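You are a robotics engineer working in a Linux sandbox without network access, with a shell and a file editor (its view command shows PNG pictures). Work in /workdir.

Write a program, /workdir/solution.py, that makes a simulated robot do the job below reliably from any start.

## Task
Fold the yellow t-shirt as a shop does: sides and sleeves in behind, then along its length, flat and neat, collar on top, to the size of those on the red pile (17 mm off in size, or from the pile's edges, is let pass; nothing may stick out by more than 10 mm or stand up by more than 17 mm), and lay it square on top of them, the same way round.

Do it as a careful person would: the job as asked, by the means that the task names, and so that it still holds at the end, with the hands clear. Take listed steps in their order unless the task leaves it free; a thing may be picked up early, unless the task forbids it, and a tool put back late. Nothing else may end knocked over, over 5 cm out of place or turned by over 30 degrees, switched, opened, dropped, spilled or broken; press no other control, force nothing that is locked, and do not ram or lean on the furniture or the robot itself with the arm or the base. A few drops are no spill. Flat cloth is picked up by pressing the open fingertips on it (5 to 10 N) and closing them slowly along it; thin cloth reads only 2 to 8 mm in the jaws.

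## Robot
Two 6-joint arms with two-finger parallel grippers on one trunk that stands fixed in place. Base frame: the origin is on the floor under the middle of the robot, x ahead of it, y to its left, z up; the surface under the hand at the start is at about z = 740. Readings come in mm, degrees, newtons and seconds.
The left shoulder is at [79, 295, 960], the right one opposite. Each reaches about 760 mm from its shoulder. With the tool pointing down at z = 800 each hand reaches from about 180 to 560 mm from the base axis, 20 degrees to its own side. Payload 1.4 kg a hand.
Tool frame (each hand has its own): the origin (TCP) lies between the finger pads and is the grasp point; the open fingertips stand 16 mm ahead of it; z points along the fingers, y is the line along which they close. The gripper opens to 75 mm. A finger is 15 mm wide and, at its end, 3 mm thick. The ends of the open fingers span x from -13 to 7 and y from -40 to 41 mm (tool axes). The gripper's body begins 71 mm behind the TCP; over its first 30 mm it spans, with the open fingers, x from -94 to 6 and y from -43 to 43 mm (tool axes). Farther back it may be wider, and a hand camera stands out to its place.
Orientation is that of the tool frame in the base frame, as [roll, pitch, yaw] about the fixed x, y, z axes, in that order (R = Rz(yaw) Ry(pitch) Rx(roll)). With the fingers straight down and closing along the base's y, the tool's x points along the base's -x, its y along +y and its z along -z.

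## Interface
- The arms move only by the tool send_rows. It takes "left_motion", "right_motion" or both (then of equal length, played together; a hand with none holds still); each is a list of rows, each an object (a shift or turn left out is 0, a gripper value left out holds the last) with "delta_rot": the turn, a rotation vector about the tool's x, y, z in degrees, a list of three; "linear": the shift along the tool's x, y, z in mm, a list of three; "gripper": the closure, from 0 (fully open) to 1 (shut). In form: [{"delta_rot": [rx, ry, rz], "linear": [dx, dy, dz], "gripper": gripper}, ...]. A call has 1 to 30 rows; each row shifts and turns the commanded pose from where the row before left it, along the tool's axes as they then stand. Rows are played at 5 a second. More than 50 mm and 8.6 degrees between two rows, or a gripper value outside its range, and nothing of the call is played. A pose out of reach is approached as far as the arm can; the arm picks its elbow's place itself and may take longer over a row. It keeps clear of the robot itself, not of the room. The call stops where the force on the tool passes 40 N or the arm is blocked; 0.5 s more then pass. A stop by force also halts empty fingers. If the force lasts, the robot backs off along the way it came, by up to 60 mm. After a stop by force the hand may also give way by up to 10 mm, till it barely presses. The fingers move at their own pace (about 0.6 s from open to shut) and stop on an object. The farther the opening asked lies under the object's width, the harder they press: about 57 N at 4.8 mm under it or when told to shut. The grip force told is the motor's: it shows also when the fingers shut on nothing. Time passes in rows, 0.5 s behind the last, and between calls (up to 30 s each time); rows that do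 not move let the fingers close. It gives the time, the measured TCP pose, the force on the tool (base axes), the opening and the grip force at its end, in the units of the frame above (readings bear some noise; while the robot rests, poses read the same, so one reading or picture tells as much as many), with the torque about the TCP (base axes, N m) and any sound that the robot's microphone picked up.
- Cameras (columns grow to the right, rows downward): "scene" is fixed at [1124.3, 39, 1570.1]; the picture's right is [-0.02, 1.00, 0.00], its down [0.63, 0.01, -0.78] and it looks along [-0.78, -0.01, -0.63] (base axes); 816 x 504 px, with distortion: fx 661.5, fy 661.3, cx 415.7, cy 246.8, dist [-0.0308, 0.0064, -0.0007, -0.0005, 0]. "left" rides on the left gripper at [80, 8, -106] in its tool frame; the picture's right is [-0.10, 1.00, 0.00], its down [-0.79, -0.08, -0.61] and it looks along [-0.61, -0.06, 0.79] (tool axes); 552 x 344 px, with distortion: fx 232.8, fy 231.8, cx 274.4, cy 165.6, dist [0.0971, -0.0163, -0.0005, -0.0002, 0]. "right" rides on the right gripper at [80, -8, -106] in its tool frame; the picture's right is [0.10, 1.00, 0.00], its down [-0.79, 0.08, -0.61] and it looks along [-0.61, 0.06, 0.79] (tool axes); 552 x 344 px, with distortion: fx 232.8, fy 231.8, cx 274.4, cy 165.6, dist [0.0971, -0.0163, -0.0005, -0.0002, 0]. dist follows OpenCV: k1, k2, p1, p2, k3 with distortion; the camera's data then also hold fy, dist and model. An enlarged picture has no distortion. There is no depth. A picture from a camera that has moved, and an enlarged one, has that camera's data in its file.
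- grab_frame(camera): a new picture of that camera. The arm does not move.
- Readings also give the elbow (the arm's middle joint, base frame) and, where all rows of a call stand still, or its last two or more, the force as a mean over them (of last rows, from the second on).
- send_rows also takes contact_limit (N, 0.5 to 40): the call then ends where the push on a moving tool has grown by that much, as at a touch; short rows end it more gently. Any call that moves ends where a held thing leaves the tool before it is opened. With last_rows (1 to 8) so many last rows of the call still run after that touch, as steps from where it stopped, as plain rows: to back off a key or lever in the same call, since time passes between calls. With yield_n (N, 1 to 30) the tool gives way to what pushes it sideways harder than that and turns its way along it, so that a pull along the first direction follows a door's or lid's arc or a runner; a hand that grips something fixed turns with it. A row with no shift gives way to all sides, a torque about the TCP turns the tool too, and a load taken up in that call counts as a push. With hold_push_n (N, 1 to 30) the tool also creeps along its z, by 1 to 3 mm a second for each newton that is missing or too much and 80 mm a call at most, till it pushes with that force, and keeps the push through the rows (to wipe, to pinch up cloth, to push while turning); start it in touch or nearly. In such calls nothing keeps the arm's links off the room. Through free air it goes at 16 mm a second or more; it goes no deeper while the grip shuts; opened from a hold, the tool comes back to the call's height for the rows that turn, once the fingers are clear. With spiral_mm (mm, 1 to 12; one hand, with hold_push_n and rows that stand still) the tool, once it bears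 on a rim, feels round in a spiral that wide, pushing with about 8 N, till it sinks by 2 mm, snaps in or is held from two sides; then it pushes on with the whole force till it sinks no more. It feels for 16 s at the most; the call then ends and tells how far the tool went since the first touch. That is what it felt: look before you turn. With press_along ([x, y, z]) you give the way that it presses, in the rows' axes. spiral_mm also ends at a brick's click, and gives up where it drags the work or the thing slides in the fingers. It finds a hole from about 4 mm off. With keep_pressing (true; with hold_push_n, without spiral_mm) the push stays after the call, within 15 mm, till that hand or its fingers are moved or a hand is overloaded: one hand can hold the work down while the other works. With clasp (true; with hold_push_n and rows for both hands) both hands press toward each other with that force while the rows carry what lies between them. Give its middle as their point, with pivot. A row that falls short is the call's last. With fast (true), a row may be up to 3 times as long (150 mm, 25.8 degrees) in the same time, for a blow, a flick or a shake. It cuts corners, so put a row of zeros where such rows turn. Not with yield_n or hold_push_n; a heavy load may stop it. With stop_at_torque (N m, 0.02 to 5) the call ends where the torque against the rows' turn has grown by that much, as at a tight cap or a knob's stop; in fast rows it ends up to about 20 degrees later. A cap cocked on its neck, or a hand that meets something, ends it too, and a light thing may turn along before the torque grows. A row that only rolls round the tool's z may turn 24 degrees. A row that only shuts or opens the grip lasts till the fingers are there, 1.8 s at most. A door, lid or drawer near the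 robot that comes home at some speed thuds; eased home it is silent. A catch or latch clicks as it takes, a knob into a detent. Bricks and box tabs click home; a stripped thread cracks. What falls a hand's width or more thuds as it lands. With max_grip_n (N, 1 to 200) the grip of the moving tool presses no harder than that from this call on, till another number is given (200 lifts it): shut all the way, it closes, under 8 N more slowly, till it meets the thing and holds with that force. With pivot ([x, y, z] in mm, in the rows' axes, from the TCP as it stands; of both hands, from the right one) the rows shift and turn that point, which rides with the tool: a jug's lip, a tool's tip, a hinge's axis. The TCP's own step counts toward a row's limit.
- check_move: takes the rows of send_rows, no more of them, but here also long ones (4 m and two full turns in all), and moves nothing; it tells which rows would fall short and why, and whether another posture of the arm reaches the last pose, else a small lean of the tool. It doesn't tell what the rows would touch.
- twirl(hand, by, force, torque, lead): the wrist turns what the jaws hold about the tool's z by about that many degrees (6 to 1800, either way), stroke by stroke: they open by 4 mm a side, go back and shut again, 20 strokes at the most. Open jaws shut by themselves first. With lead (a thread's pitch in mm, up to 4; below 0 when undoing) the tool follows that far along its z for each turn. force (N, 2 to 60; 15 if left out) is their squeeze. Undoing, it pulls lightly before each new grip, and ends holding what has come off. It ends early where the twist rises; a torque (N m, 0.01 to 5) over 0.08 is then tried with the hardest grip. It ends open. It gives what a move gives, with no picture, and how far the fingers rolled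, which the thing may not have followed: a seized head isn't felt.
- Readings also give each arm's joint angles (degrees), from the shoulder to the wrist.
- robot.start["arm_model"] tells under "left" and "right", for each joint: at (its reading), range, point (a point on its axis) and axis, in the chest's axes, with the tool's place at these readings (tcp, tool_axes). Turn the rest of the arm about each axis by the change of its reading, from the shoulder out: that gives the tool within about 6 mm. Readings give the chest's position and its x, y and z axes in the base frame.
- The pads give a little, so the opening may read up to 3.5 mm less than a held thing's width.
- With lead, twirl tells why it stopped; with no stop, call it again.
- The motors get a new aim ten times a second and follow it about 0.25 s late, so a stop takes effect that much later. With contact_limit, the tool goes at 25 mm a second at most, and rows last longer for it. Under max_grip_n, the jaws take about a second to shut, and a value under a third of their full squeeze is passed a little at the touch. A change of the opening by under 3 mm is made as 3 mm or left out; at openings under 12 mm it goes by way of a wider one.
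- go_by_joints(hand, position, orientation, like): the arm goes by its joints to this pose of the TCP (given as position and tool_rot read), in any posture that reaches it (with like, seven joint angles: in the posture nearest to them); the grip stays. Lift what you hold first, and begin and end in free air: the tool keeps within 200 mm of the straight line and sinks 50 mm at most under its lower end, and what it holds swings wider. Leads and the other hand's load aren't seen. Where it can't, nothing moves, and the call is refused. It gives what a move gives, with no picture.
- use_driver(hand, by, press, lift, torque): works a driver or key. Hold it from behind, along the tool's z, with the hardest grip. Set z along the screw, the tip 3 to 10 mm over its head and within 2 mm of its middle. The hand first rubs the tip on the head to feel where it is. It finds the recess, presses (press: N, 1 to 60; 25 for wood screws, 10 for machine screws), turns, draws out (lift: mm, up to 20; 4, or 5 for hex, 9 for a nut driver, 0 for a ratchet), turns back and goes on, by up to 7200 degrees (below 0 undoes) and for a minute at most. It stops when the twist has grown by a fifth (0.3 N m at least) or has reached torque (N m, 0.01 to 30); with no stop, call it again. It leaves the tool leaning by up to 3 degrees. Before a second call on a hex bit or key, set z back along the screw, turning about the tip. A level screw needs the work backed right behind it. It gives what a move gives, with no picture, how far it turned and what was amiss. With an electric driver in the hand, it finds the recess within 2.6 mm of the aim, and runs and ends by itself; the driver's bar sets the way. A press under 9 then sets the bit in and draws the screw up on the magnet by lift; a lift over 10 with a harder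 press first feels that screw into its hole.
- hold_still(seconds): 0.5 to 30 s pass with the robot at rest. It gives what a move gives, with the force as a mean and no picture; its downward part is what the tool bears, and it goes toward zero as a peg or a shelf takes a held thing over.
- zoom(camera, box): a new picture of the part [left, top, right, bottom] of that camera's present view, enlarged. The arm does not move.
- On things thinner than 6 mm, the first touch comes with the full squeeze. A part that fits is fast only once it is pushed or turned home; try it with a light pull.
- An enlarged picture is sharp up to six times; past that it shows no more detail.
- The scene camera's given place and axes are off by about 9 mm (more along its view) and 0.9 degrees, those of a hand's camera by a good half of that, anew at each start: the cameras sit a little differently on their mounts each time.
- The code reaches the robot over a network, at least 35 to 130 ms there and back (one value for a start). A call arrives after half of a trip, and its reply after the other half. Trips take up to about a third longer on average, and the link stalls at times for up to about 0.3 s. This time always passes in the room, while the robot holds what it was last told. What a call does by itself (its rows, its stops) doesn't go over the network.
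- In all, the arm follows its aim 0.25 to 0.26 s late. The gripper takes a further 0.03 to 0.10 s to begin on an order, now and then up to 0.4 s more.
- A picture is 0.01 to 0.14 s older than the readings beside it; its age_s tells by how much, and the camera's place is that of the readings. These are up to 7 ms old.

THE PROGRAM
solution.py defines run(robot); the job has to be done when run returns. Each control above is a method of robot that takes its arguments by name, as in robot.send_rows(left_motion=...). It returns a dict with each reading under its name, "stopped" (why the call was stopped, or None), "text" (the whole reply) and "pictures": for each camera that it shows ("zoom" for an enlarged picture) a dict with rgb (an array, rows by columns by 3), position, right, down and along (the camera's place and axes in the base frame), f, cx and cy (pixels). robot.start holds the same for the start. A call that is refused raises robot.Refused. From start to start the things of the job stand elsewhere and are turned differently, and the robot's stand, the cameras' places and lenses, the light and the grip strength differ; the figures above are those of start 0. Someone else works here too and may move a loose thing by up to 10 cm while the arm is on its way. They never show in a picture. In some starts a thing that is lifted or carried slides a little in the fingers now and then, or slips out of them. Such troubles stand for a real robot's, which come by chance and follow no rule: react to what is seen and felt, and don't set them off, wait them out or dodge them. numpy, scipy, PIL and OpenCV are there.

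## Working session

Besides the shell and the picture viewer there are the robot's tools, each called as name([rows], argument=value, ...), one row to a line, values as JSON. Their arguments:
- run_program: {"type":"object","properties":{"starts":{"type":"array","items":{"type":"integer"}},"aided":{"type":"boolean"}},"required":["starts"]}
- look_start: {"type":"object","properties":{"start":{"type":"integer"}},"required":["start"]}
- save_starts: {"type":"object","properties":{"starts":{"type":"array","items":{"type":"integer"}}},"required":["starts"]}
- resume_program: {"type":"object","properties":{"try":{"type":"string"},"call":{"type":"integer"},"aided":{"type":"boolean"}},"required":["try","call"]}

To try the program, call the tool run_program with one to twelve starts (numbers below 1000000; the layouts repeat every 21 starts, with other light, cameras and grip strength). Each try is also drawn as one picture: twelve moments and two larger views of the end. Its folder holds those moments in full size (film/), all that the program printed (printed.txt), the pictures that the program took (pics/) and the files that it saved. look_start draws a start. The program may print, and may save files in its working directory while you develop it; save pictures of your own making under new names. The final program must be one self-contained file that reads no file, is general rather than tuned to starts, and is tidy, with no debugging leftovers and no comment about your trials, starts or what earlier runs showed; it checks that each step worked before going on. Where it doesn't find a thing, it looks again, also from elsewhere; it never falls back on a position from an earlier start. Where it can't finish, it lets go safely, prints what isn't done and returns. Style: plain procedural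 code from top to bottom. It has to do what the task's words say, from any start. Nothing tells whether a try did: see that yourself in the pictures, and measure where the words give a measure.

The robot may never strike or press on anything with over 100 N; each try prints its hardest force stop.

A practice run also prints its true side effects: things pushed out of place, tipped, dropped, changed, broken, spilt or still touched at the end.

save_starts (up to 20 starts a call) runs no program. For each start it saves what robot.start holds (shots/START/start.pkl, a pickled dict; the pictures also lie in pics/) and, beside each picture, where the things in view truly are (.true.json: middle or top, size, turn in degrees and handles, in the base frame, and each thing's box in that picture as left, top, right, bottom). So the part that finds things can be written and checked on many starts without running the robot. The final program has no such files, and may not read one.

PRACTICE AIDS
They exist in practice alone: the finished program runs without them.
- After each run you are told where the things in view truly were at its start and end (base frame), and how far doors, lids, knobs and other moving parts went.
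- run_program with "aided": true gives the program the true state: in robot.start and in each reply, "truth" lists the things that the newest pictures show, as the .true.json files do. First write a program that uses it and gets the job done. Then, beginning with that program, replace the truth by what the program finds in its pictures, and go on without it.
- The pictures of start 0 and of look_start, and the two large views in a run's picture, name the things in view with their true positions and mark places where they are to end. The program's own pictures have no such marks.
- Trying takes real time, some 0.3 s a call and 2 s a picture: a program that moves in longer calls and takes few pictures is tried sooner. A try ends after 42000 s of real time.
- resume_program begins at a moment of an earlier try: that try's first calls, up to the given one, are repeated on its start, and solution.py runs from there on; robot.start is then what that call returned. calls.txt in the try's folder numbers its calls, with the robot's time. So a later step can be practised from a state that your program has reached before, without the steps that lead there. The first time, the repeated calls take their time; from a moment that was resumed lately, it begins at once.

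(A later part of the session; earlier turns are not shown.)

View /workdir/runs/033_start118/film.png

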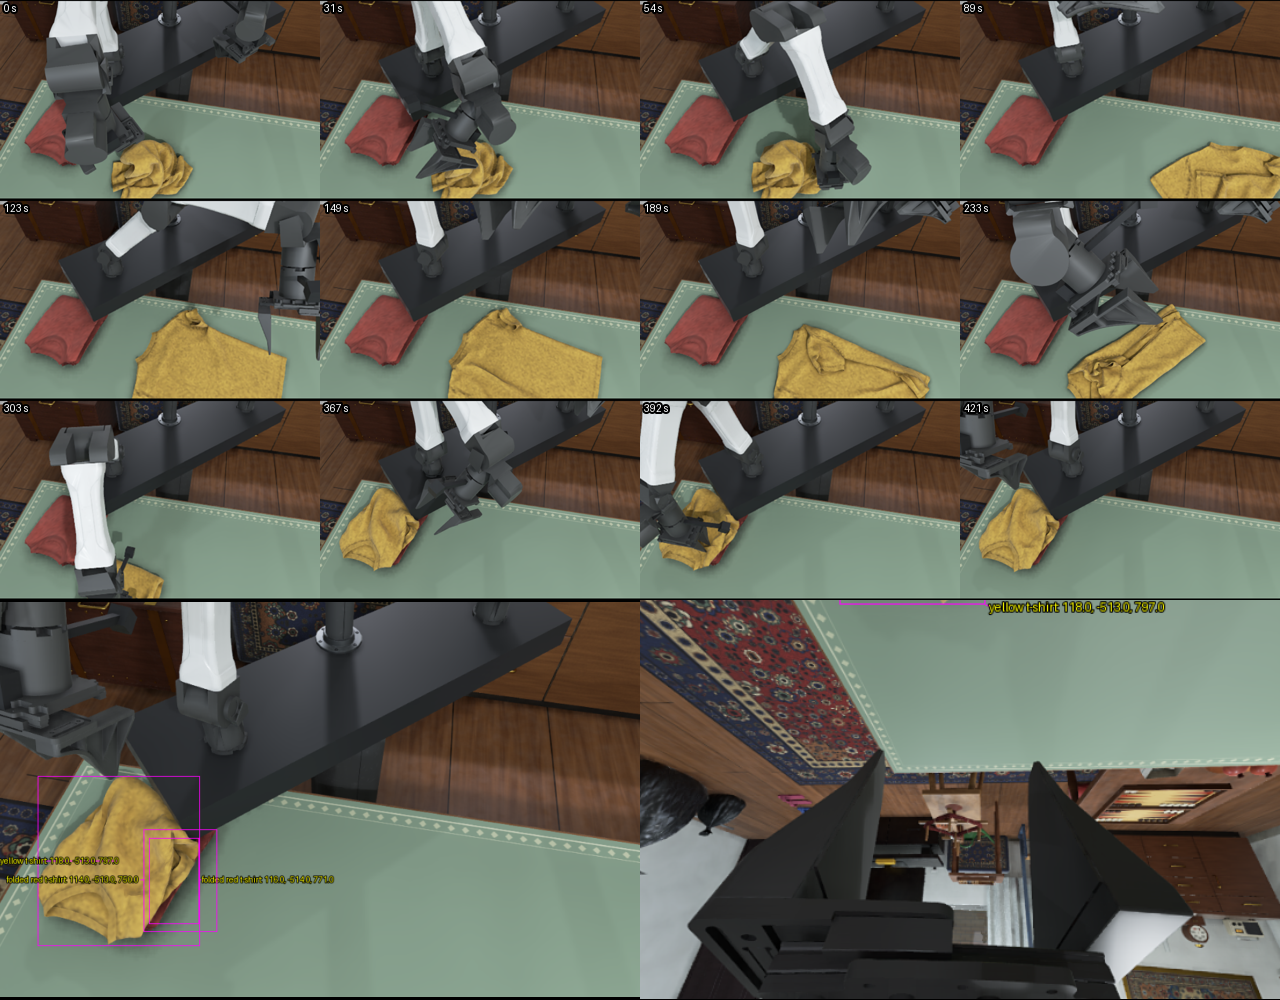

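View /workdir/view/a.png

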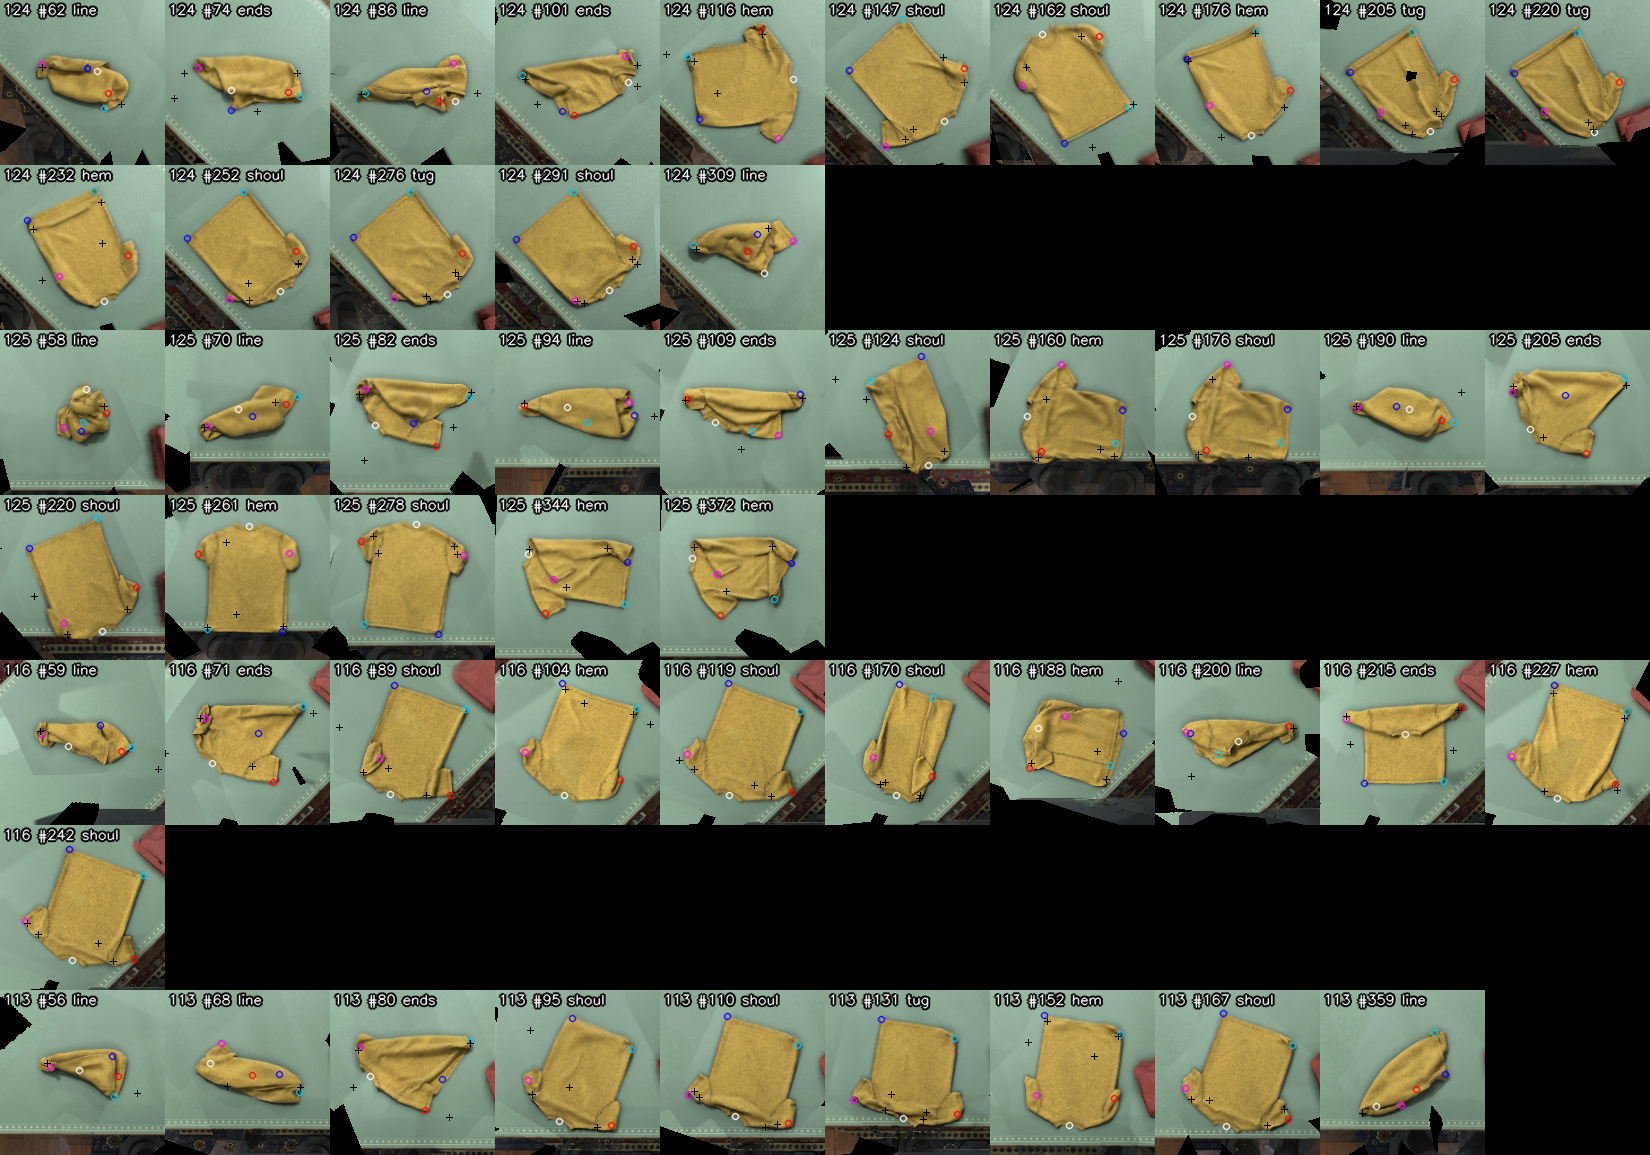

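```bash
cd /workdir/dev; cat parts/p4_spread.py
```

```text
# ---------------------------------------------------------------- spreading the shirt

LONGEST_HANG = 520.0
DRAWS = [(0, 0), (110, 0), (210, 0), (210, -20), (210, 20)]
DRAW_GRIP = np.array([[-45.0, 0]])                       # where cloth that has been laid is pressed to draw it on
WIDEST_GRIP = 124                                        # from the collar, along the shoulder
TUG_GRIPS = mirrored([-10, 80])                          # on the shoulders, beside the collar


def way_up(first, top, level, hang, count=6):
    """Places through which a hand lifts cloth till it hangs free above `top`, and the share of the way."""
    share = np.linspace(0, 1, count + 1)
    heights = first[2] + 30 + (level + hang + 15 - first[2] - 30) * (1 - (1 - share) ** 1.3)
    return np.vstack([first, at_height(first[:2] + (top - first[:2]) * share[:, None] ** 1.3, heights)]), np.r_[0, share]


def way_down(lay, level, hang, run):
    """Places through which a hand lays hanging cloth out behind it; it draws the cloth at first and ends steeply."""
    share = np.array([0.87, 0.72, 0.56, 0.4, 0.26, 0.13, 0.05, 0])
    return at_height(lay[:2] - run * share[:, None] ** 1.35 * heading(lay[2]), level + 15 + hang * share)


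def plan_draw_out(bot, grip, jaws, level):
    """The move that lifts the shirt at one grip and lays it out in a line, so that its lowest point trails."""
    lays = all_poses(bot)
    lying = [[-x, y] for x in (120, 300, 470) for y in (-90, 90)]
    lays = lays[lying_room(bot, placed(lays, lying)).min(1) > -60]
    tops = moved(lays, -LONGEST_HANG)[:, :2]
    common = ease(lying_room(bot, placed(lays, lying)), off_platform(tops) - 30) + length(tops - grip) / 1500
    for ends in ([[0, 0], [-410, 40]], [[0, 0], [-480, -40]]):
        common += np.min([pinching_cost(bot, hands, lays, ends, None) for hands in (HANDS, HANDS[::-1])], 0) / 2
    options = []
    for hand in HANDS:
        cost = common + ease(laying_room(bot, hand, lays[:, :2]), pinching_room(bot, hand, grip[None]),
                             lifting_room(bot, hand, at_height(tops, bot.table_z + LONGEST_HANG + 15)))
        options += [(cost[i], hand, lays[i], tops[i]) for i in best_few(lays, cost, 3)]
    for _, hand, lay, top in sorted(options, key=lambda option: option[0]):
        track = np.vstack([way_up(at_height(grip, level), top, bot.table_z, LONGEST_HANG)[0],
                           way_down(lay, bot.table_z, LONGEST_HANG, LONGEST_HANG)])
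        move = plan_move(bot, {hand: track}, {hand: jaws}, np.zeros(len(track)), (50, 1000))
        if move.strain < UNFIT - 3:
            move.kind, move.lay, move.lying = "line", lay, to_table(lay, lying + [[20, 0], [-LONGEST_HANG, 0]])
            move.speeds = np.r_[150, [480] * 6, [400] * 5, [260] * 3]
            return move


def swing_to(hands, apart, lays, side):
    """How far the line between two hands turns, without their crossing, from the bearing `apart` to its place in each lay."""
    ahead = 90 * SIDE[hands[0]]
    return wrap(lays[..., 2] + 90 * side - ahead) - wrap(apart - ahead)


def laying_cost(bot, hands, lays, side, cloth):
    """How hard it is for two hands to lay hanging cloth out, the first hand ending on this side (1 left) of each lay."""
    ends, tops = (dict(zip(hands, np.moveaxis(placed(lays, mirrored([x, side * cloth.span / 2])), 1, 0))) for x in (0, -cloth.run))
    cost = ease(pair_room(bot, ends), pair_room(bot, tops))
    for hand in hands:
        cost += ease(710 - length(ends[hand] - bot.arms[hand].root[:2]), off_platform(ends[hand]) - 40, off_pile(bot, ends[hand]) - 35,
                     off_platform(tops[hand]) - 15,
                     lifting_room(bot, hand, at_height(tops[hand], bot.table_z + cloth.hang + 15)) + 10)
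    return cost


def plan_lay(bot, hands, grips, jaws, lay, side, cloth):
    """The move that lifts cloth at two grips and lays it out."""
    apart = grips[0] - grips[1]
    swing = swing_to(hands, bearing(apart), lay, side)
    up, share = way_up(at_height(grips.mean(0), bot.table_z), moved(lay, -cloth.run)[:2], bot.table_z, cloth.hang)
    middles = np.vstack([up, way_down(lay, bot.table_z, cloth.hang, cloth.run)])
    share = np.r_[share, np.ones(len(middles) - len(share))]
    spans = length(apart) + (cloth.span - length(apart)) * share
    halves = at_height(heading(bearing(apart) + swing * share) * spans[:, None] / 2, 0)
    move = plan_move(bot, dict(zip(hands, (middles + halves, middles - halves))), dict(zip(hands, jaws)), swing * share,
                     cloth.slack, dict.fromkeys(hands, np.r_[cloth.comb * heading(lay[2]), 0]))
    move.speeds = np.r_[150, [min(cloth.hang + 60, 380)] * (len(middles) - 5), [200] * 3]
    return move


def drawn_on(lays, way, swing):
    """The poses of cloth, laid at these poses, that is drawn on so far at an angle to its axis; it turns as a trailer does."""
    return moved(moved(lays, 0, 0, swing), way, 0, -swing * np.exp(-way / 250))


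def lay_options(bot, grips, cloth, lying, wanted, way, swing):
    """The most promising lays after which the cloth is drawn on like this: the cost, the hands, the side and the lay of each.

    Till it is drawn on, its end may lie on the pile or hang a little over the table's rim.
    """
    lays = all_poses(bot)
    trail = placed(lays, np.vstack([lying, mirrored([-cloth.run, 120])]))
    rooms = np.minimum(table_room(bot, trail) + 110, off_platform(trail) + 20) if way else lying_room(bot, trail)
    lays, common = lays[rooms.min(1) > -50], ease(rooms[rooms.min(1) > -50])
    rests = drawn_on(lays, way, swing)
    if way:
        track = np.hstack([placed(poses, DRAW_GRIP) for poses in (lays, rests)])
        common += (4 + way / 60 + abs(swing) / 6 + ease(lying_room(bot, placed(rests, lying)))
                   + np.min([ease(pinching_room(bot, hand, track) - 15) for hand in HANDS], 0))
    options = []
    for side, hands in itertools.product((1, -1), (HANDS, HANDS[::-1])):
        cost = (common + laying_cost(bot, hands, lays, side, cloth) + pinching_cost(bot, hands, np.zeros((1, 3)), grips, None)
                + 0.5 * (swing_to(hands, bearing(grips[0] - grips[1]), lays, side) / 120) ** 2)
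        fair = np.flatnonzero(cost < cost.min() + 18)
        cost = cost[fair] + wanted(rests[fair], side)
        options += [(cost[i], hands, side, lays[fair[i]]) for i in best_few(lays[fair], cost, 4)]
    return sorted(options, key=lambda option: option[0])[:8]


def pinching_strain(bot, grips, jaws):
    return plan_draw(bot, grips, grips, bot.table_z, jaws, 0).strain


def plan_spread(bot, kind, grips, jaws, cloth, lying, wanted):
    """The best move that lifts the shirt at two grips, stretches it and lays it out behind the hands; None if there is none.

    `lying` are points of the cloth in the frame of a lay.
    `wanted(lays, side)` gives the further cost of each lay in which the first grip ends on that side (1 left).
    Where the hands have little room in common, one of them then draws the cloth on.
    """
    if pinching_strain(bot, grips, jaws[0]) > UNFIT - 3:
        return None
    best = None
    for way, swing in cloth.draws:
        if best and best.cost < 12:
            break
        for cost, hands, side, lay in lay_options(bot, grips, cloth, lying, wanted, way, swing):
            if best and best.cost < cost + 1.5:
                break
            move = plan_lay(bot, hands, grips, jaws, lay, side, cloth)
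            move.kind, move.side, move.cost, move.lay = kind, side, cost + move.strain / 3, drawn_on(lay, way, swing)
            move.lying = to_table(move.lay, lying)
            if way:
                poses = np.array([drawn_on(lay, gone, swing) for gone in np.linspace(0, way, 6)])
                move.then = plan_slide(bot, poses, [((hand,), DRAW_GRIP, 0) for hand in HANDS])
                move.cost += move.then.cost / 2
            if move.strain < UNFIT - 3 and move.cost < (best.cost if best else np.inf):
                best = move
    return best


def regrip_cost(bot, poses, grips, jaws=None):
    return np.min([pinching_cost(bot, hands, poses, grips, jaws) for hands in (HANDS, HANDS[::-1])], 0)


def plan_by_ends(bot, shirt, kind, ends, regrips):
    """Spread the shirt by two tips that lie far apart; it should then be easy to pinch at each pair of `regrips`."""
    grips, jaws = zip(*(grip_at_tip(shirt, end) for end in ends))
    cloth = SimpleNamespace(span=max(length(grips[0] - grips[1]) + 30, 450), hang=320, run=335, slack=(50, 70), comb=0, draws=DRAWS[:1])
    lying = np.vstack([mirrored(point) for point in ((10, 250), (10, 80), (-160, 200), (-160, 70), (-310, 140), (-310, 40))])

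    def wanted(lays, side):
        return np.mean([np.minimum(regrip_cost(bot, lays, pair), 20) for pair in regrips], 0)

    return plan_spread(bot, kind, np.array(grips), jaws, cloth, lying, wanted)


def plan_from_line(bot, shirt, lay):
    """Spread a shirt that was laid in a line by its two ends; if one is a cuff, the shoulders come to trail."""
    along = from_table(lay, shirt.outline)[:, 0]
    ends = [tip_near(shirt, shirt.outline[i], 25) for i in (along.argmax(), along.argmin())]
    regrips = [np.multiply(pair, [1, side]) for pair in ([[-175, 165], [-280, -90]], [[-15, 205], [-230, 40]]) for side in (1, -1)]
    return np.ptp(along) > 360 and plan_by_ends(bot, shirt, "ends", ends, regrips)


def plan_from_ends(bot, shirt, lay):
    """Spread a shirt that was laid by two ends anew, by the tip that trailed and by one of them.

    A notch between that tip and the nearer end is an armpit, so that the tip and the farther end are cuffs. Else it is the hem.
    """
    (x, y), blunt = from_table(lay, shirt.outline).T, 100 * cloth_around(shirt, 40)
    tips = [np.argmax(y + 0.3 * x - blunt), np.argmin(x + 1.5 * blunt), np.argmax(0.3 * x - y - blunt)]
    edges = [np.roll(shirt.outline, -first, 0)[:(last - first) % len(x) + 1] for first, last in zip(tips, tips[1:])]
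    short, long = sorted(edges, key=lambda edge: length(edge[-1] - edge[0]))
    if from_table(np.r_[short[0], bearing(short[-1] - short[0])], short)[:, 1].mean() > 6:
        return plan_by_ends(bot, shirt, "cuffs", long[[0, -1]], [mirrored([-290, 130])])
    hem = hem_between(*short[[0, -1]])
    return hem is not None and plan_by_hem(bot, hem, hem_grips(shirt, hem), None)


def shoulder_grips(shirt, pose, farthest):
    """Two places just inside the shoulders, as far from the collar as both run on unfolded."""
    steps, facing = np.arange(7, farthest // 4 + 3), outward(shirt.outline, 4)
    runs = [(length(shirt.outline - to_table(pose, [0, side * 53])).argmin() + side * steps) % len(facing) for side in (1, -1)]
    unfolded = np.all([np.abs(side * wrap(facing[run] - pose[2]) - 33) < 32 for side, run in zip((1, -1), runs)], 0)
    last = max(np.cumprod(unfolded).sum() - 3, 0)
    return np.array([shirt.outline[run[last]] - 14 * heading(facing[run[last]]) for run in runs])


def hem_grips(shirt, pose):
    return to_table(pose, grips_near(shirt, pose, mirrored(HEM_CORNER), 13))


def plan_by_shoulders(bot, pose, grips, face_up):
    """Lay the shirt out flat by grips on its shoulders, if possible face down and where it is easily folded."""
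    distance = length(from_table(pose, grips) - mirrored([-13, 47])).mean()
    x, y = -14 - 0.42 * distance, 50 + 0.9 * distance
    dev_say("shoulders at", x, y, from_table(pose, grips))  #DEV
    cloth = SimpleNamespace(span=max(2 * y, length(grips[0] - grips[1])) + 8, hang=SHIRT_LENGTH + x, run=SHIRT_LENGTH + x + 45,
                            slack=(35, 30), comb=25, draws=DRAWS)

    def wanted(lays, side):
        if face_up != (side < 0):
            return 20 + regrip_cost(bot, lays, mirrored([0, 125]), 0)
        if face_up:
            return regrip_cost(bot, lays, mirrored(HEM_CORNER - [x - 13, 30])) + 0.3 * np.minimum(folding_cost(bot, moved(lays, -x)), 20)
        return folding_cost(bot, moved(lays, -x)) + 0.3 * np.minimum(regrip_cost(bot, lays, TUG_GRIPS - [x - 10, 0]), 10)

    move = plan_spread(bot, "shoulders", grips, [pose[2]] * 2, cloth, LYING - [x, 0], wanted)
    if move:
        move.neck, move.face_up = moved(move.lay, -x)[:2], face_up != (move.side < 0)
    return move


def plan_by_hem(bot, pose, grips, face_up):
    """Lay the shirt out by grips at the corners of its hem: face down if its face is known, and with the shoulders in reach."""
    apart = length(grips[0] - grips[1])
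    cloth = SimpleNamespace(span=np.clip(290, apart + 10, apart + 70), hang=415, run=450, slack=(45, 45), comb=25, draws=DRAWS)
    lying = np.vstack([mirrored(point) for point in ((15, 155), (15, 50), (-130, 160), (-130, 50), (-270, 220), (-270, 70), (-350, 170), (-420, 60))])

    def wanted(lays, side):
        if face_up != (side > 0):
            return regrip_cost(bot, lays, mirrored([-370, 125]), 0) + (8 if face_up is None else 20)
        folding = folding_cost(bot, moved(lays, -417, 0, 180))
        return np.minimum(regrip_cost(bot, lays, mirrored([-360, 155]), 0) + 0.1 * np.minimum(folding, 20), 0.7 * folding + 6)

    move = plan_spread(bot, "hem", grips, [pose[2]] * 2, cloth, lying, wanted)
    if move:
        move.neck, move.face_up = moved(move.lay, -415)[:2], None if face_up is None else face_up != (move.side > 0)
    return move


def plan_tug(bot, shirt, yoke):
    """The short pull at the collar that draws a ridge out of the yoke of a shirt whose body lies flat; else None."""
    pose = flat_pose(bot, shirt, yoke, HEM_RIM, 0)
    if pose is None or off_box(from_table(pose, yoke[:2]), np.array([-70, -40]), np.array([-7, 40])) > 0:
        return None
    for points in (TUG_GRIPS, TUG_GRIPS.mean(0)[None]):
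        grips = grips_near(shirt, yoke, points, 11)
        ends = to_table(pose, grips + [8, from_table(pose, yoke[:2])[1] / 2])
        move = plan_draw(bot, to_table(yoke, grips), ends, bot.table_z - 3, yoke[2], 0)
        move.kind, move.opening, move.lying, move.neck, move.face_up = "tug", 30.0, to_table(pose, LYING), pose[:2], False
        dev_say("tug? strain %.1f" % move.strain, from_table(pose, yoke[:2]))  #DEV
        if move.strain < 4 * EASY:
            return move


def plan_line(bot, shirt, last):
    """The move that draws the shirt out by a cuff, or else by the sharpest tip that a hand can reach."""
    out_of_reach = np.maximum(25 - np.max([pinching_room(bot, hand, shirt.outline) for hand in HANDS], 0), 0)
    cost = cloth_around(shirt, 40) + out_of_reach / 40
    if last and last.kind == "line":
        cost += 0.001 * from_table(last.lay, shirt.outline)[:, 0]
    else:
        cuff = to_table(match_rim(shirt, CUFF_RIM)[0], HALF_SHIRT[5:7])
        cost += 0.004 * length(shirt.outline[:, None] - cuff).min(1)
    for _ in range(5):
        tip = shirt.outline[cost.argmin()]
        grip, jaws = grip_at_tip(shirt, tip)
        move = plan_draw_out(bot, grip, jaws, bot.pile.top if off_pile(bot, grip) < -10 else bot.table_z)
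        if move:
            return move
        cost += (length(shirt.outline - tip) < 50) + out_of_reach / 50


def plan_off_pile(bot, shirt):
    """The move that takes the shirt off the pile, if most of it lies there; else None."""
    if np.mean(off_pile(bot, shirt.points) < 0) < 0.6:
        return None
    rim = np.maximum(off_pile(bot, shirt.points), map_value(shirt.distance, shirt.points))
    distance = np.min([length(shirt.points - bot.arms[hand].root[:2]) for hand in HANDS], 0)
    cost = 5 * np.maximum(rim + 35, 0) + 3 * np.maximum(distance - 630, 0) + length(from_table(bot.pile.pose, shirt.points) - [100, 90])
    return plan_draw_out(bot, shirt.points[cost.argmin()], bot.pile.pose[2], bot.pile.top)


def flat_pose(bot, shirt, pose, part, leeway):
    """The pose of a shirt near the given one if this part of its body and shoulders lies flat, as far as it is on the table; else None."""
    part = part & ((table_room(bot, to_table(pose, SHIRT_RIM)) > 5) | HEM_RIM)
    pose, _ = match_rim(shirt, BODY_RIM & part, pose[2] + np.arange(-36, 37, 3.0))
    gaps = rim_gaps(shirt, pose)[0]
    dev_say("flat?", pose, "gaps body %.0f yoke %.0f" % (gaps[part & BODY_RIM].max(), gaps[part & (RIM_X > -30)].max(initial=-99)))  #DEV
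    return pose if gaps[part & (BODY_RIM | (RIM_X > -30))].max() < 15 + leeway else None


def sleeve_tip(shirt, pose, side):
    """The middle of the outermost part of a sleeve, in the shirt's frame."""
    x, y = from_table(pose, shirt.points).T * [[1], [side]]
    reach = np.max(y, where=x > -270, initial=0)
    return np.array([np.mean(x[(x > -270) & (y > reach - 35)]), side * reach])


def sleeves_reach(shirt, pose):
    """How far from the shirt's axis the shorter of its sleeves ends."""
    return min(side * sleeve_tip(shirt, pose, side)[1] for side in (1, -1))


def ready_pose(bot, shirt, yoke, leeway):
    """The pose of a shirt, with its neck at `yoke`, that lies flat enough to be folded; else None."""
    pose = flat_pose(bot, shirt, yoke, True, leeway)
    if pose is None or length(pose[:2] - yoke[:2]) > 22 + leeway:
        return None
    dev_say("sleeves", [sleeve_tip(shirt, pose, side) for side in (1, -1)], "neck", from_table(pose, yoke[:2]))  #DEV
    return pose if sleeves_reach(shirt, pose) > 192 - 2 * leeway else None


def plan_sleeves(bot, shirt, yoke, pose, times):
    """One more lay by the shoulders, of which there were so many, if a sleeve of the flat shirt lies doubled and that is easy; else None.

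    A doubled sleeve swings out when the shirt is folded along its length.
    """
    if sleeves_reach(shirt, pose) < 214 - 5 * times and times < 4:
        grips = shoulder_grips(shirt, yoke, WIDEST_GRIP)
        move = length(grips[0] - grips[1]) > 240 and plan_by_shoulders(bot, yoke, grips, False)
        dev_say("sleeves again?", length(grips[0] - grips[1]), move and move.cost)  #DEV
        if move and move.cost < 17:
            return move


def plan_reach(bot, shirt, pose, grips, face_up):
    """The slide that brings two grips well within reach of the hands, if they aren't; else None. The shirt lies at this pose."""
    def strain_at(goal):
        return pinching_strain(bot, to_table(goal, own) - [12, 0], goal[2]) / 2

    own = from_table(pose, grips)
    move = (pinching_strain(bot, grips, pose[2]) > UNFIT - 3
            and plan_way(bot, shirt, pose, lambda poses: regrip_cost(bot, poses, own, 0), strain_at, UNFIT / 2))
    dev_say("reach?", move and move.cost)  #DEV
    if move:
        move.lay, move.neck, move.face_up = move.goal, move.goal[:2], face_up
        move.lying = to_table(move.goal, from_table(pose, shirt.outline[::20]))
        return move


def plan_next_lay(bot, shirt, yoke, hem, face_up, moves):
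    """The better of the lays by the shoulders and by the hem after these kinds of moves, or a slide that makes way for one."""
    def price(move):
        again = moves[-1:] == [move.kind] and bool(move.face_up) == bool(face_up)
        return move.cost + {"shoulders": 0, "hem": 3, "slide": 22}[move.kind] + 8 * again

    holds = []
    if yoke is not None and moves.count("shoulders") < 3:
        holds.append((plan_by_shoulders, yoke, shoulder_grips(shirt, yoke, 80 if face_up else WIDEST_GRIP)))
    if hem is not None and moves.count("hem") < 3 and [kind for kind in moves if kind not in ("slide", "tug")][-2:] != ["hem"] * 2:
        holds.append((plan_by_hem, hem, hem_grips(shirt, hem)))
    options = list(filter(None, (plan(bot, pose, grips, face_up) for plan, pose, grips in holds)))
    dev_say("lays", [(move.kind, round(price(move))) for move in options])  #DEV
    if min(map(price, options), default=np.inf) > 26 and moves[-3:] != ["slide"] * 3:
        options += filter(None, (plan_reach(bot, shirt, pose, grips, face_up) for _, pose, grips in holds))
    return min(options, default=None, key=price)


def spread(bot):
    """Work on the shirt till it lies flat and face down; gives it and its pose."""
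    shirt, last, moves = find_shirt(bot, None, 8), None, []
    while bot.reply["time_s"] < PATIENCE:
        move, kind = plan_off_pile(bot, shirt), last and last.kind
        if not move and len(shirt.points) * CELL ** 2 > 65000:
            yoke, hem, face_up = find_yoke(shirt, last and last.neck), find_hem(shirt), last and last.face_up
            if yoke is None and hem is not None and table_room(bot, hem[:2]) < 10 and has_chest(shirt, hem):
                yoke = hem
            if yoke is not None:
                face_up = shows_front(bot, shirt, yoke, bot.table_z + 3)
            if yoke is not None and not face_up:
                move = moves.count("tug") < 3 and moves[-2:] != ["tug"] * 2 and plan_tug(bot, shirt, yoke)
                pose = None if move else ready_pose(bot, shirt, yoke, 1.5 * max(len(moves) - 4, 0))
                if pose is not None:
                    move = plan_sleeves(bot, shirt, yoke, pose, moves.count("shoulders"))
                    if not move:
                        return shirt, pose
            if hem is None and kind in ("shoulders", "cuffs", "slide"):
                hem = trailing_hem(shirt, last.lay)
            move = move or plan_next_lay(bot, shirt, yoke, hem, face_up, moves)
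        if not move and kind in ("line", "ends"):
            move = (plan_from_line if kind == "line" else plan_from_ends)(bot, shirt, last.lay)
        move = move or plan_line(bot, shirt, last)
        if not move:
            raise GiveUp("the shirt is not spread out: no hand can lift it")
        last = move if (slide if move.kind == "slide" else carry_out)(bot, move) else None
        if last and last.then:
            slide(bot, last.then)
        moves = [] if move.kind == "line" else moves + [move.kind]
        shirt = find_shirt(bot, move.lying if last else np.vstack([move.lying, shirt.outline[::20]]))
    raise GiveUp("the shirt is not spread out")
```

```bash
cd /workdir/dev; grep -h "HEIGHTS\|true corners\|VERDICT" ../runs/033_start{106,109,120,113,122}/printed.txt; grep -v "^  #" ../runs/033_start105/printed.txt | grep -A40 "MOVE length" | cut -c1-200 | grep -v "^\(left_\|right_\|time_s\|chest\)" | head -48; cat peeks.py | head -30; ./py show8.py 033
```

```text
HEIGHTS n 4873 median 24.0 p99 34.0 max 36.0 at [-13.3  30.4] true 39.0
HEIGHTS n 6276 median 20.0 p99 30.0 max 30.0 at [-29.5  26.6] true 32.0
VERDICT size [9.4 9.7] corners [  2.9   0.2  -6.5  -1.   -5.6 -10.7   3.8  -9.5] out 6.7 red 0
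   true corners [  83.5  -98.2   93.1   82.8 -108.1   86.5 -116.7  -91. ] neck [ 96.1 -24. ] top 32.0
HEIGHTS n 6155 median 28.0 p99 40.0 max 40.0 at [-32.6  55.7] true 39.0
HEIGHTS n 5780 median 22.0 p99 32.0 max 34.0 at [67.5 79.2] true 35.0
HEIGHTS n 5981 median 22.0 p99 34.0 max 34.0 at [-34.4  53.9] true 33.0
VERDICT size [ 6.  10.8] corners [  0.8   0.6  -5.3   1.7  -6.1  -9.1  -0.1 -10.1] out 5.7 red 0
   true corners [-114.9  -84.7  110.4  -73.9   84.1   97.6 -112.1   79.5] neck [100.4 -18.9] top 33.0
HEIGHTS n 4056 median 30.0 p99 44.0 max 44.0 at [-67.2 -81.9] true 51.0
HEIGHTS n 1375 median 24.0 p99 32.0 max 36.0 at [-42.2 -11.8] true 47.0
HEIGHTS n 5713 median 26.0 p99 34.0 max 36.0 at [-59.5 -28.2] true 47.0
VERDICT size [6.5 0.2] corners [ 7.2 -1.   0.8  5.4 -4.4  5.3  2.  -1.2] out 4.0 red 0
   true corners [  69.   -83.4  107.2   86.7 -109.    96.6 -117.8  -78.4] neck [100.5  -4. ] top 47.0
HEIGHTS n 7447 median 24.0 p99 32.0 max 36.0 at [-91.9 -80.8] true 39.0
HEIGHTS n 7548 median 20.0 p99 30.0 max 32.0 at [ 3.  37.3] true 34.0
VERDICT size [5.8 9.6] corners [ -9.6   5.2 -15.4   7.3 -17.1  -2.3 -11.3  -4.4] out 9.8 red 0
HEIGHTS n 6492 median 28.0 p99 44.0 max 44.0 at [-19.4  15.4] true 49.0
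MOVE length strain 3.5 cost 0.0  right [254.   32.  742.3]->[667.1  19.7 767.9] jaws [ 178.3 -176.7] lean [20.  45.2] left [260.  150.  743.9]->[668.1 137.8 767.9] jaws [168.3 165.3] lean [35.  48.4] 
   got right [ 1.8 -1.8  0.5] w4.1 left [ 9.2 -3.7  4.4] w1.4 
   lost right [-364.7    8.9   51.2] w2.0 left [-358.3    6.6   49.3] w0.3 stopped in row 4 (left hand): the held thing left the tool; the commanded pose is now the measured one
righ
LOOK #265 after length lost t=104min area 33108 views 5 {'centre': [571.0, 75.0, 758.0], 'top_z': 790.0} 
FOLDED [ 577.    81.2 -180.6] [196.5 171.2] out 11.4 in -14.3 ('neck', array([-20.9,  82. ]))
PILE [ 628.7 -183.5   43.9] [225.3 187.9] [([627.0, -184.0, 771.0], -46.0), ([625.0, -184.0, 750.0], -48.0)]
LOOK #279 after length lost t=105min area 30228 views 5 {'centre': [571.0, 75.0, 758.0], 'top_z': 790.0} 
FOLDED [587.9  74.1  -2.1] [203.6 166.9] out 14.2 in -19.3 ('neck', array([ 11.8, -74.7]))
try at [598.8  73.7  -2.1] handicap 0 strain 60.0 rough 85.4
make way [598.8  73.7  -2.1] -> [570.1 110.8  43.9] share 1 totals [1.5 1.5 1.9 1.8 2.5 2.8 3.4]
MOVE slide strain 0.4 cost 0.2 [570.1 110.8  43.9] left [581.9  72.8 746.8]->[559.1  98.  746.3] jaws [ 57.9 103.9] lean [25. 20.] 
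   slid left [-5.7 -9.8  1.7] w75.1 
LOOK #290 after slide t=110min area 32748 views 5 {'centre': [563.0, 81.0, 756.0], 'top_z': 789.0} 
FOLDED [577.1  86.6  10.1] [203.5 169.8] out 11.0 in -11.0 ('neck', array([ 11.3, -78.8]))
try at [587.8  88.5  10.1] handicap 0 strain 32.5 rough 46.1
make way [587.8  88.5  10.1] -> [569.4 108.2  43.9] share 1 totals [1.2 1.3 1.6 1.6 2.5 2.3 3.2]
MOVE slide strain 0.3 cost 0.2 [569.4 108.2  43.9] left [575.2  86.3 746.6]->[560.1  99.3 746.3] jaws [55.1 88.9] lean [22.5 20. ] 
   slid left [-6.9 -4.1  1.2] w75.1 
LOOK #301 after slide t=114min area 32684 views 5 {'centre': [561.0, 82.0, 756.0], 'top_z': 788.0} 
FOLDED [575.3  87.    9.8] [203.4 169.6] out 9.3 in -12.9 ('neck', array([ 10.4, -78.9]))
try at [586.1  88.8   9.8] handicap 0 strain 33.0 rough 46.8
make way [586.1  88.8   9.8] -> [569.6 108.   43.9] share 1 totals [1.2 1.2 1.6 1.6 2.5 2.3 3.2]
MOVE slide strain 0.3 cost 0.2 [569.6 108.   43.9] left [573.5  86.9 746.6]->[560.2  99.4 746.3] jaws [54.8 88.9] lean [22.5 20. ] 
   slid left [-7.9 -2.8  1.7] w75.1 
LOOK #312 after slide t=118min area 32944 views 5 {'centre': [560.0, 83.0, 756.0], 'top_z': 788.0} 
FOLDED [575.3  87.8   8.7] [204.8 170. ] out 11.1 in -12.1 ('neck', array([ 10.1, -78.2]))
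try at [585.4  89.4   8.7] handicap 0 strain 35.1 rough 49.8
make way [585.4  89.4   8.7] -> [569.  108.2  43.9] share 1 totals [1.2 1.3 1.6 1.6 2.5 2.4 3.2]
"""peeks.py cols width run... : all peek pictures"""
from dbg import *
ims=[];lab=[]
for spec in sys.argv[3:]:
    r,*pick=spec.split(':',1); L=load('/workdir/runs/'+(r if 'start' in r else r.replace('_','_start',1))); got=[]
    for e,f in zip(L,L[1:]):
        if f[1]=='note:peek' and 'zoom' in e[3].get('pictures',{}): got.append((dec(e[3]['pictures']['zoom'])['rgb'],f"{r} {f[2]['tag']}"))
    if pick: got=[g for g in got if any(p in g[1] for p in pick[0].split(','))]
    ims+=[g[0] for g in got]; lab+=[g[1] for g in got]
sheet(ims,'/workdir/view/b.png',int(sys.argv[1]),int(sys.argv[2]),labels=lab)
```

View /workdir/view/a.png

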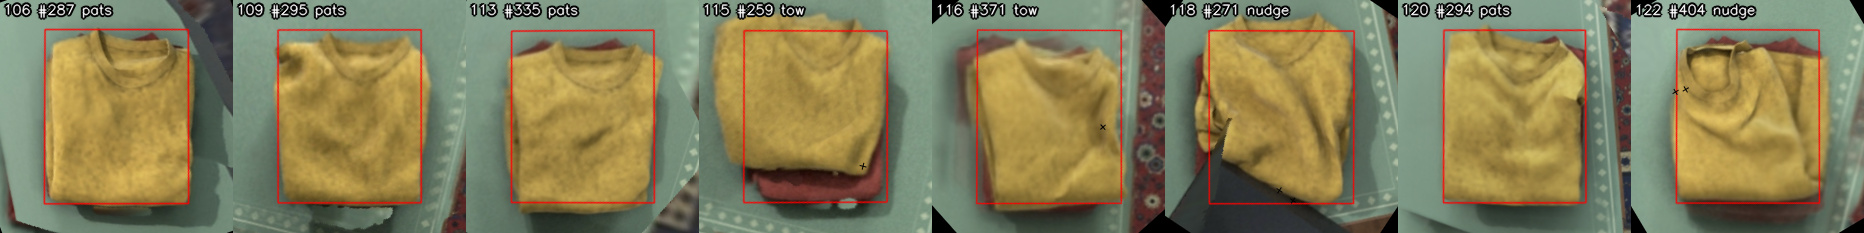

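```bash
cd /workdir/dev; grep "PAT\|HEIGHTS\|ON PILE" ../runs/033_start120/printed.txt; ls ../runs/033_start120/pics | tail -8; cat show9.py | head -20; ./py peeks.py 5 400 033_115:tow 033_120:tow 033_111:tow 033_106:tow 033_122:tow,nudge
```

```text
ON PILE [0.5 2.8] turn -1.1 size [225.3 185.6] off 5.0
HEIGHTS n 4056 median 30.0 p99 44.0 max 44.0 at [-67.2 -81.9] true 51.0
  dev_say("PAT", from_table(bot.pile.pose, place), hand, "cost %.1f" % cost, "lean %.0f" % np.degrees(np.arccos(-tip_pose(bot.arms[hand], q)[1][2, 2])))  #DEV
PAT [-14.7 -54.9] right cost 0.3 lean nan
PAT [-65.1 -75.9] right cost 0.2 lean nan
PAT [ 24.2 -13.7] right cost 0.6 lean 0
PAT [99.1 64.9] right cost 0.8 lean 30
PAT [ 96.6 -63.1] right cost 0.6 lean 30
ON PILE [4.2 3. ] turn -1.5 size [226.9 185.9] off 6.7
HEIGHTS n 1375 median 24.0 p99 32.0 max 36.0 at [-42.2 -11.8] true 47.0
PAT [-40.2 -11.8] right cost 0.3 lean 15
ON PILE [1.4 2.1] turn -1.6 size [231.4 185.3] off 5.4
HEIGHTS n 5713 median 26.0 p99 34.0 max 36.0 at [-59.5 -28.2] true 47.0
325_left.json
325_left.png
326_right.json
326_right.png
328_right.json
328_right.png
329_zoom.json
329_zoom.png
"""show9.py run start:n,n ... : chosen looks, whole work area"""
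from dbg import *
from show import draw
ims=[];lab=[]
for a in sys.argv[2:]:
    s,ns=a.split(':'); ns=[int(n) for n in ns.split(',')]
    for l in looks(f'{sys.argv[1]}_start{s}'):
        if l[3]['n'] in ns:
            b=l[1]; c=np.array([400.,np.clip(l[3]['outline'][:,1].mean(),-380,380)]); im=draw(*l,900,2.3,c)
            for h in HANDS: cv2.circle(im,tuple(top_px(b.arms[h].root,c,900,2.3).tolist()),int(662/2.3),(255,255,255),1)
            ims.append(im); lab.append(f"{s} #{l[3]['n']} {l[0]}")
sheet(ims,'/workdir/view/a.png',5,labels=lab)
```

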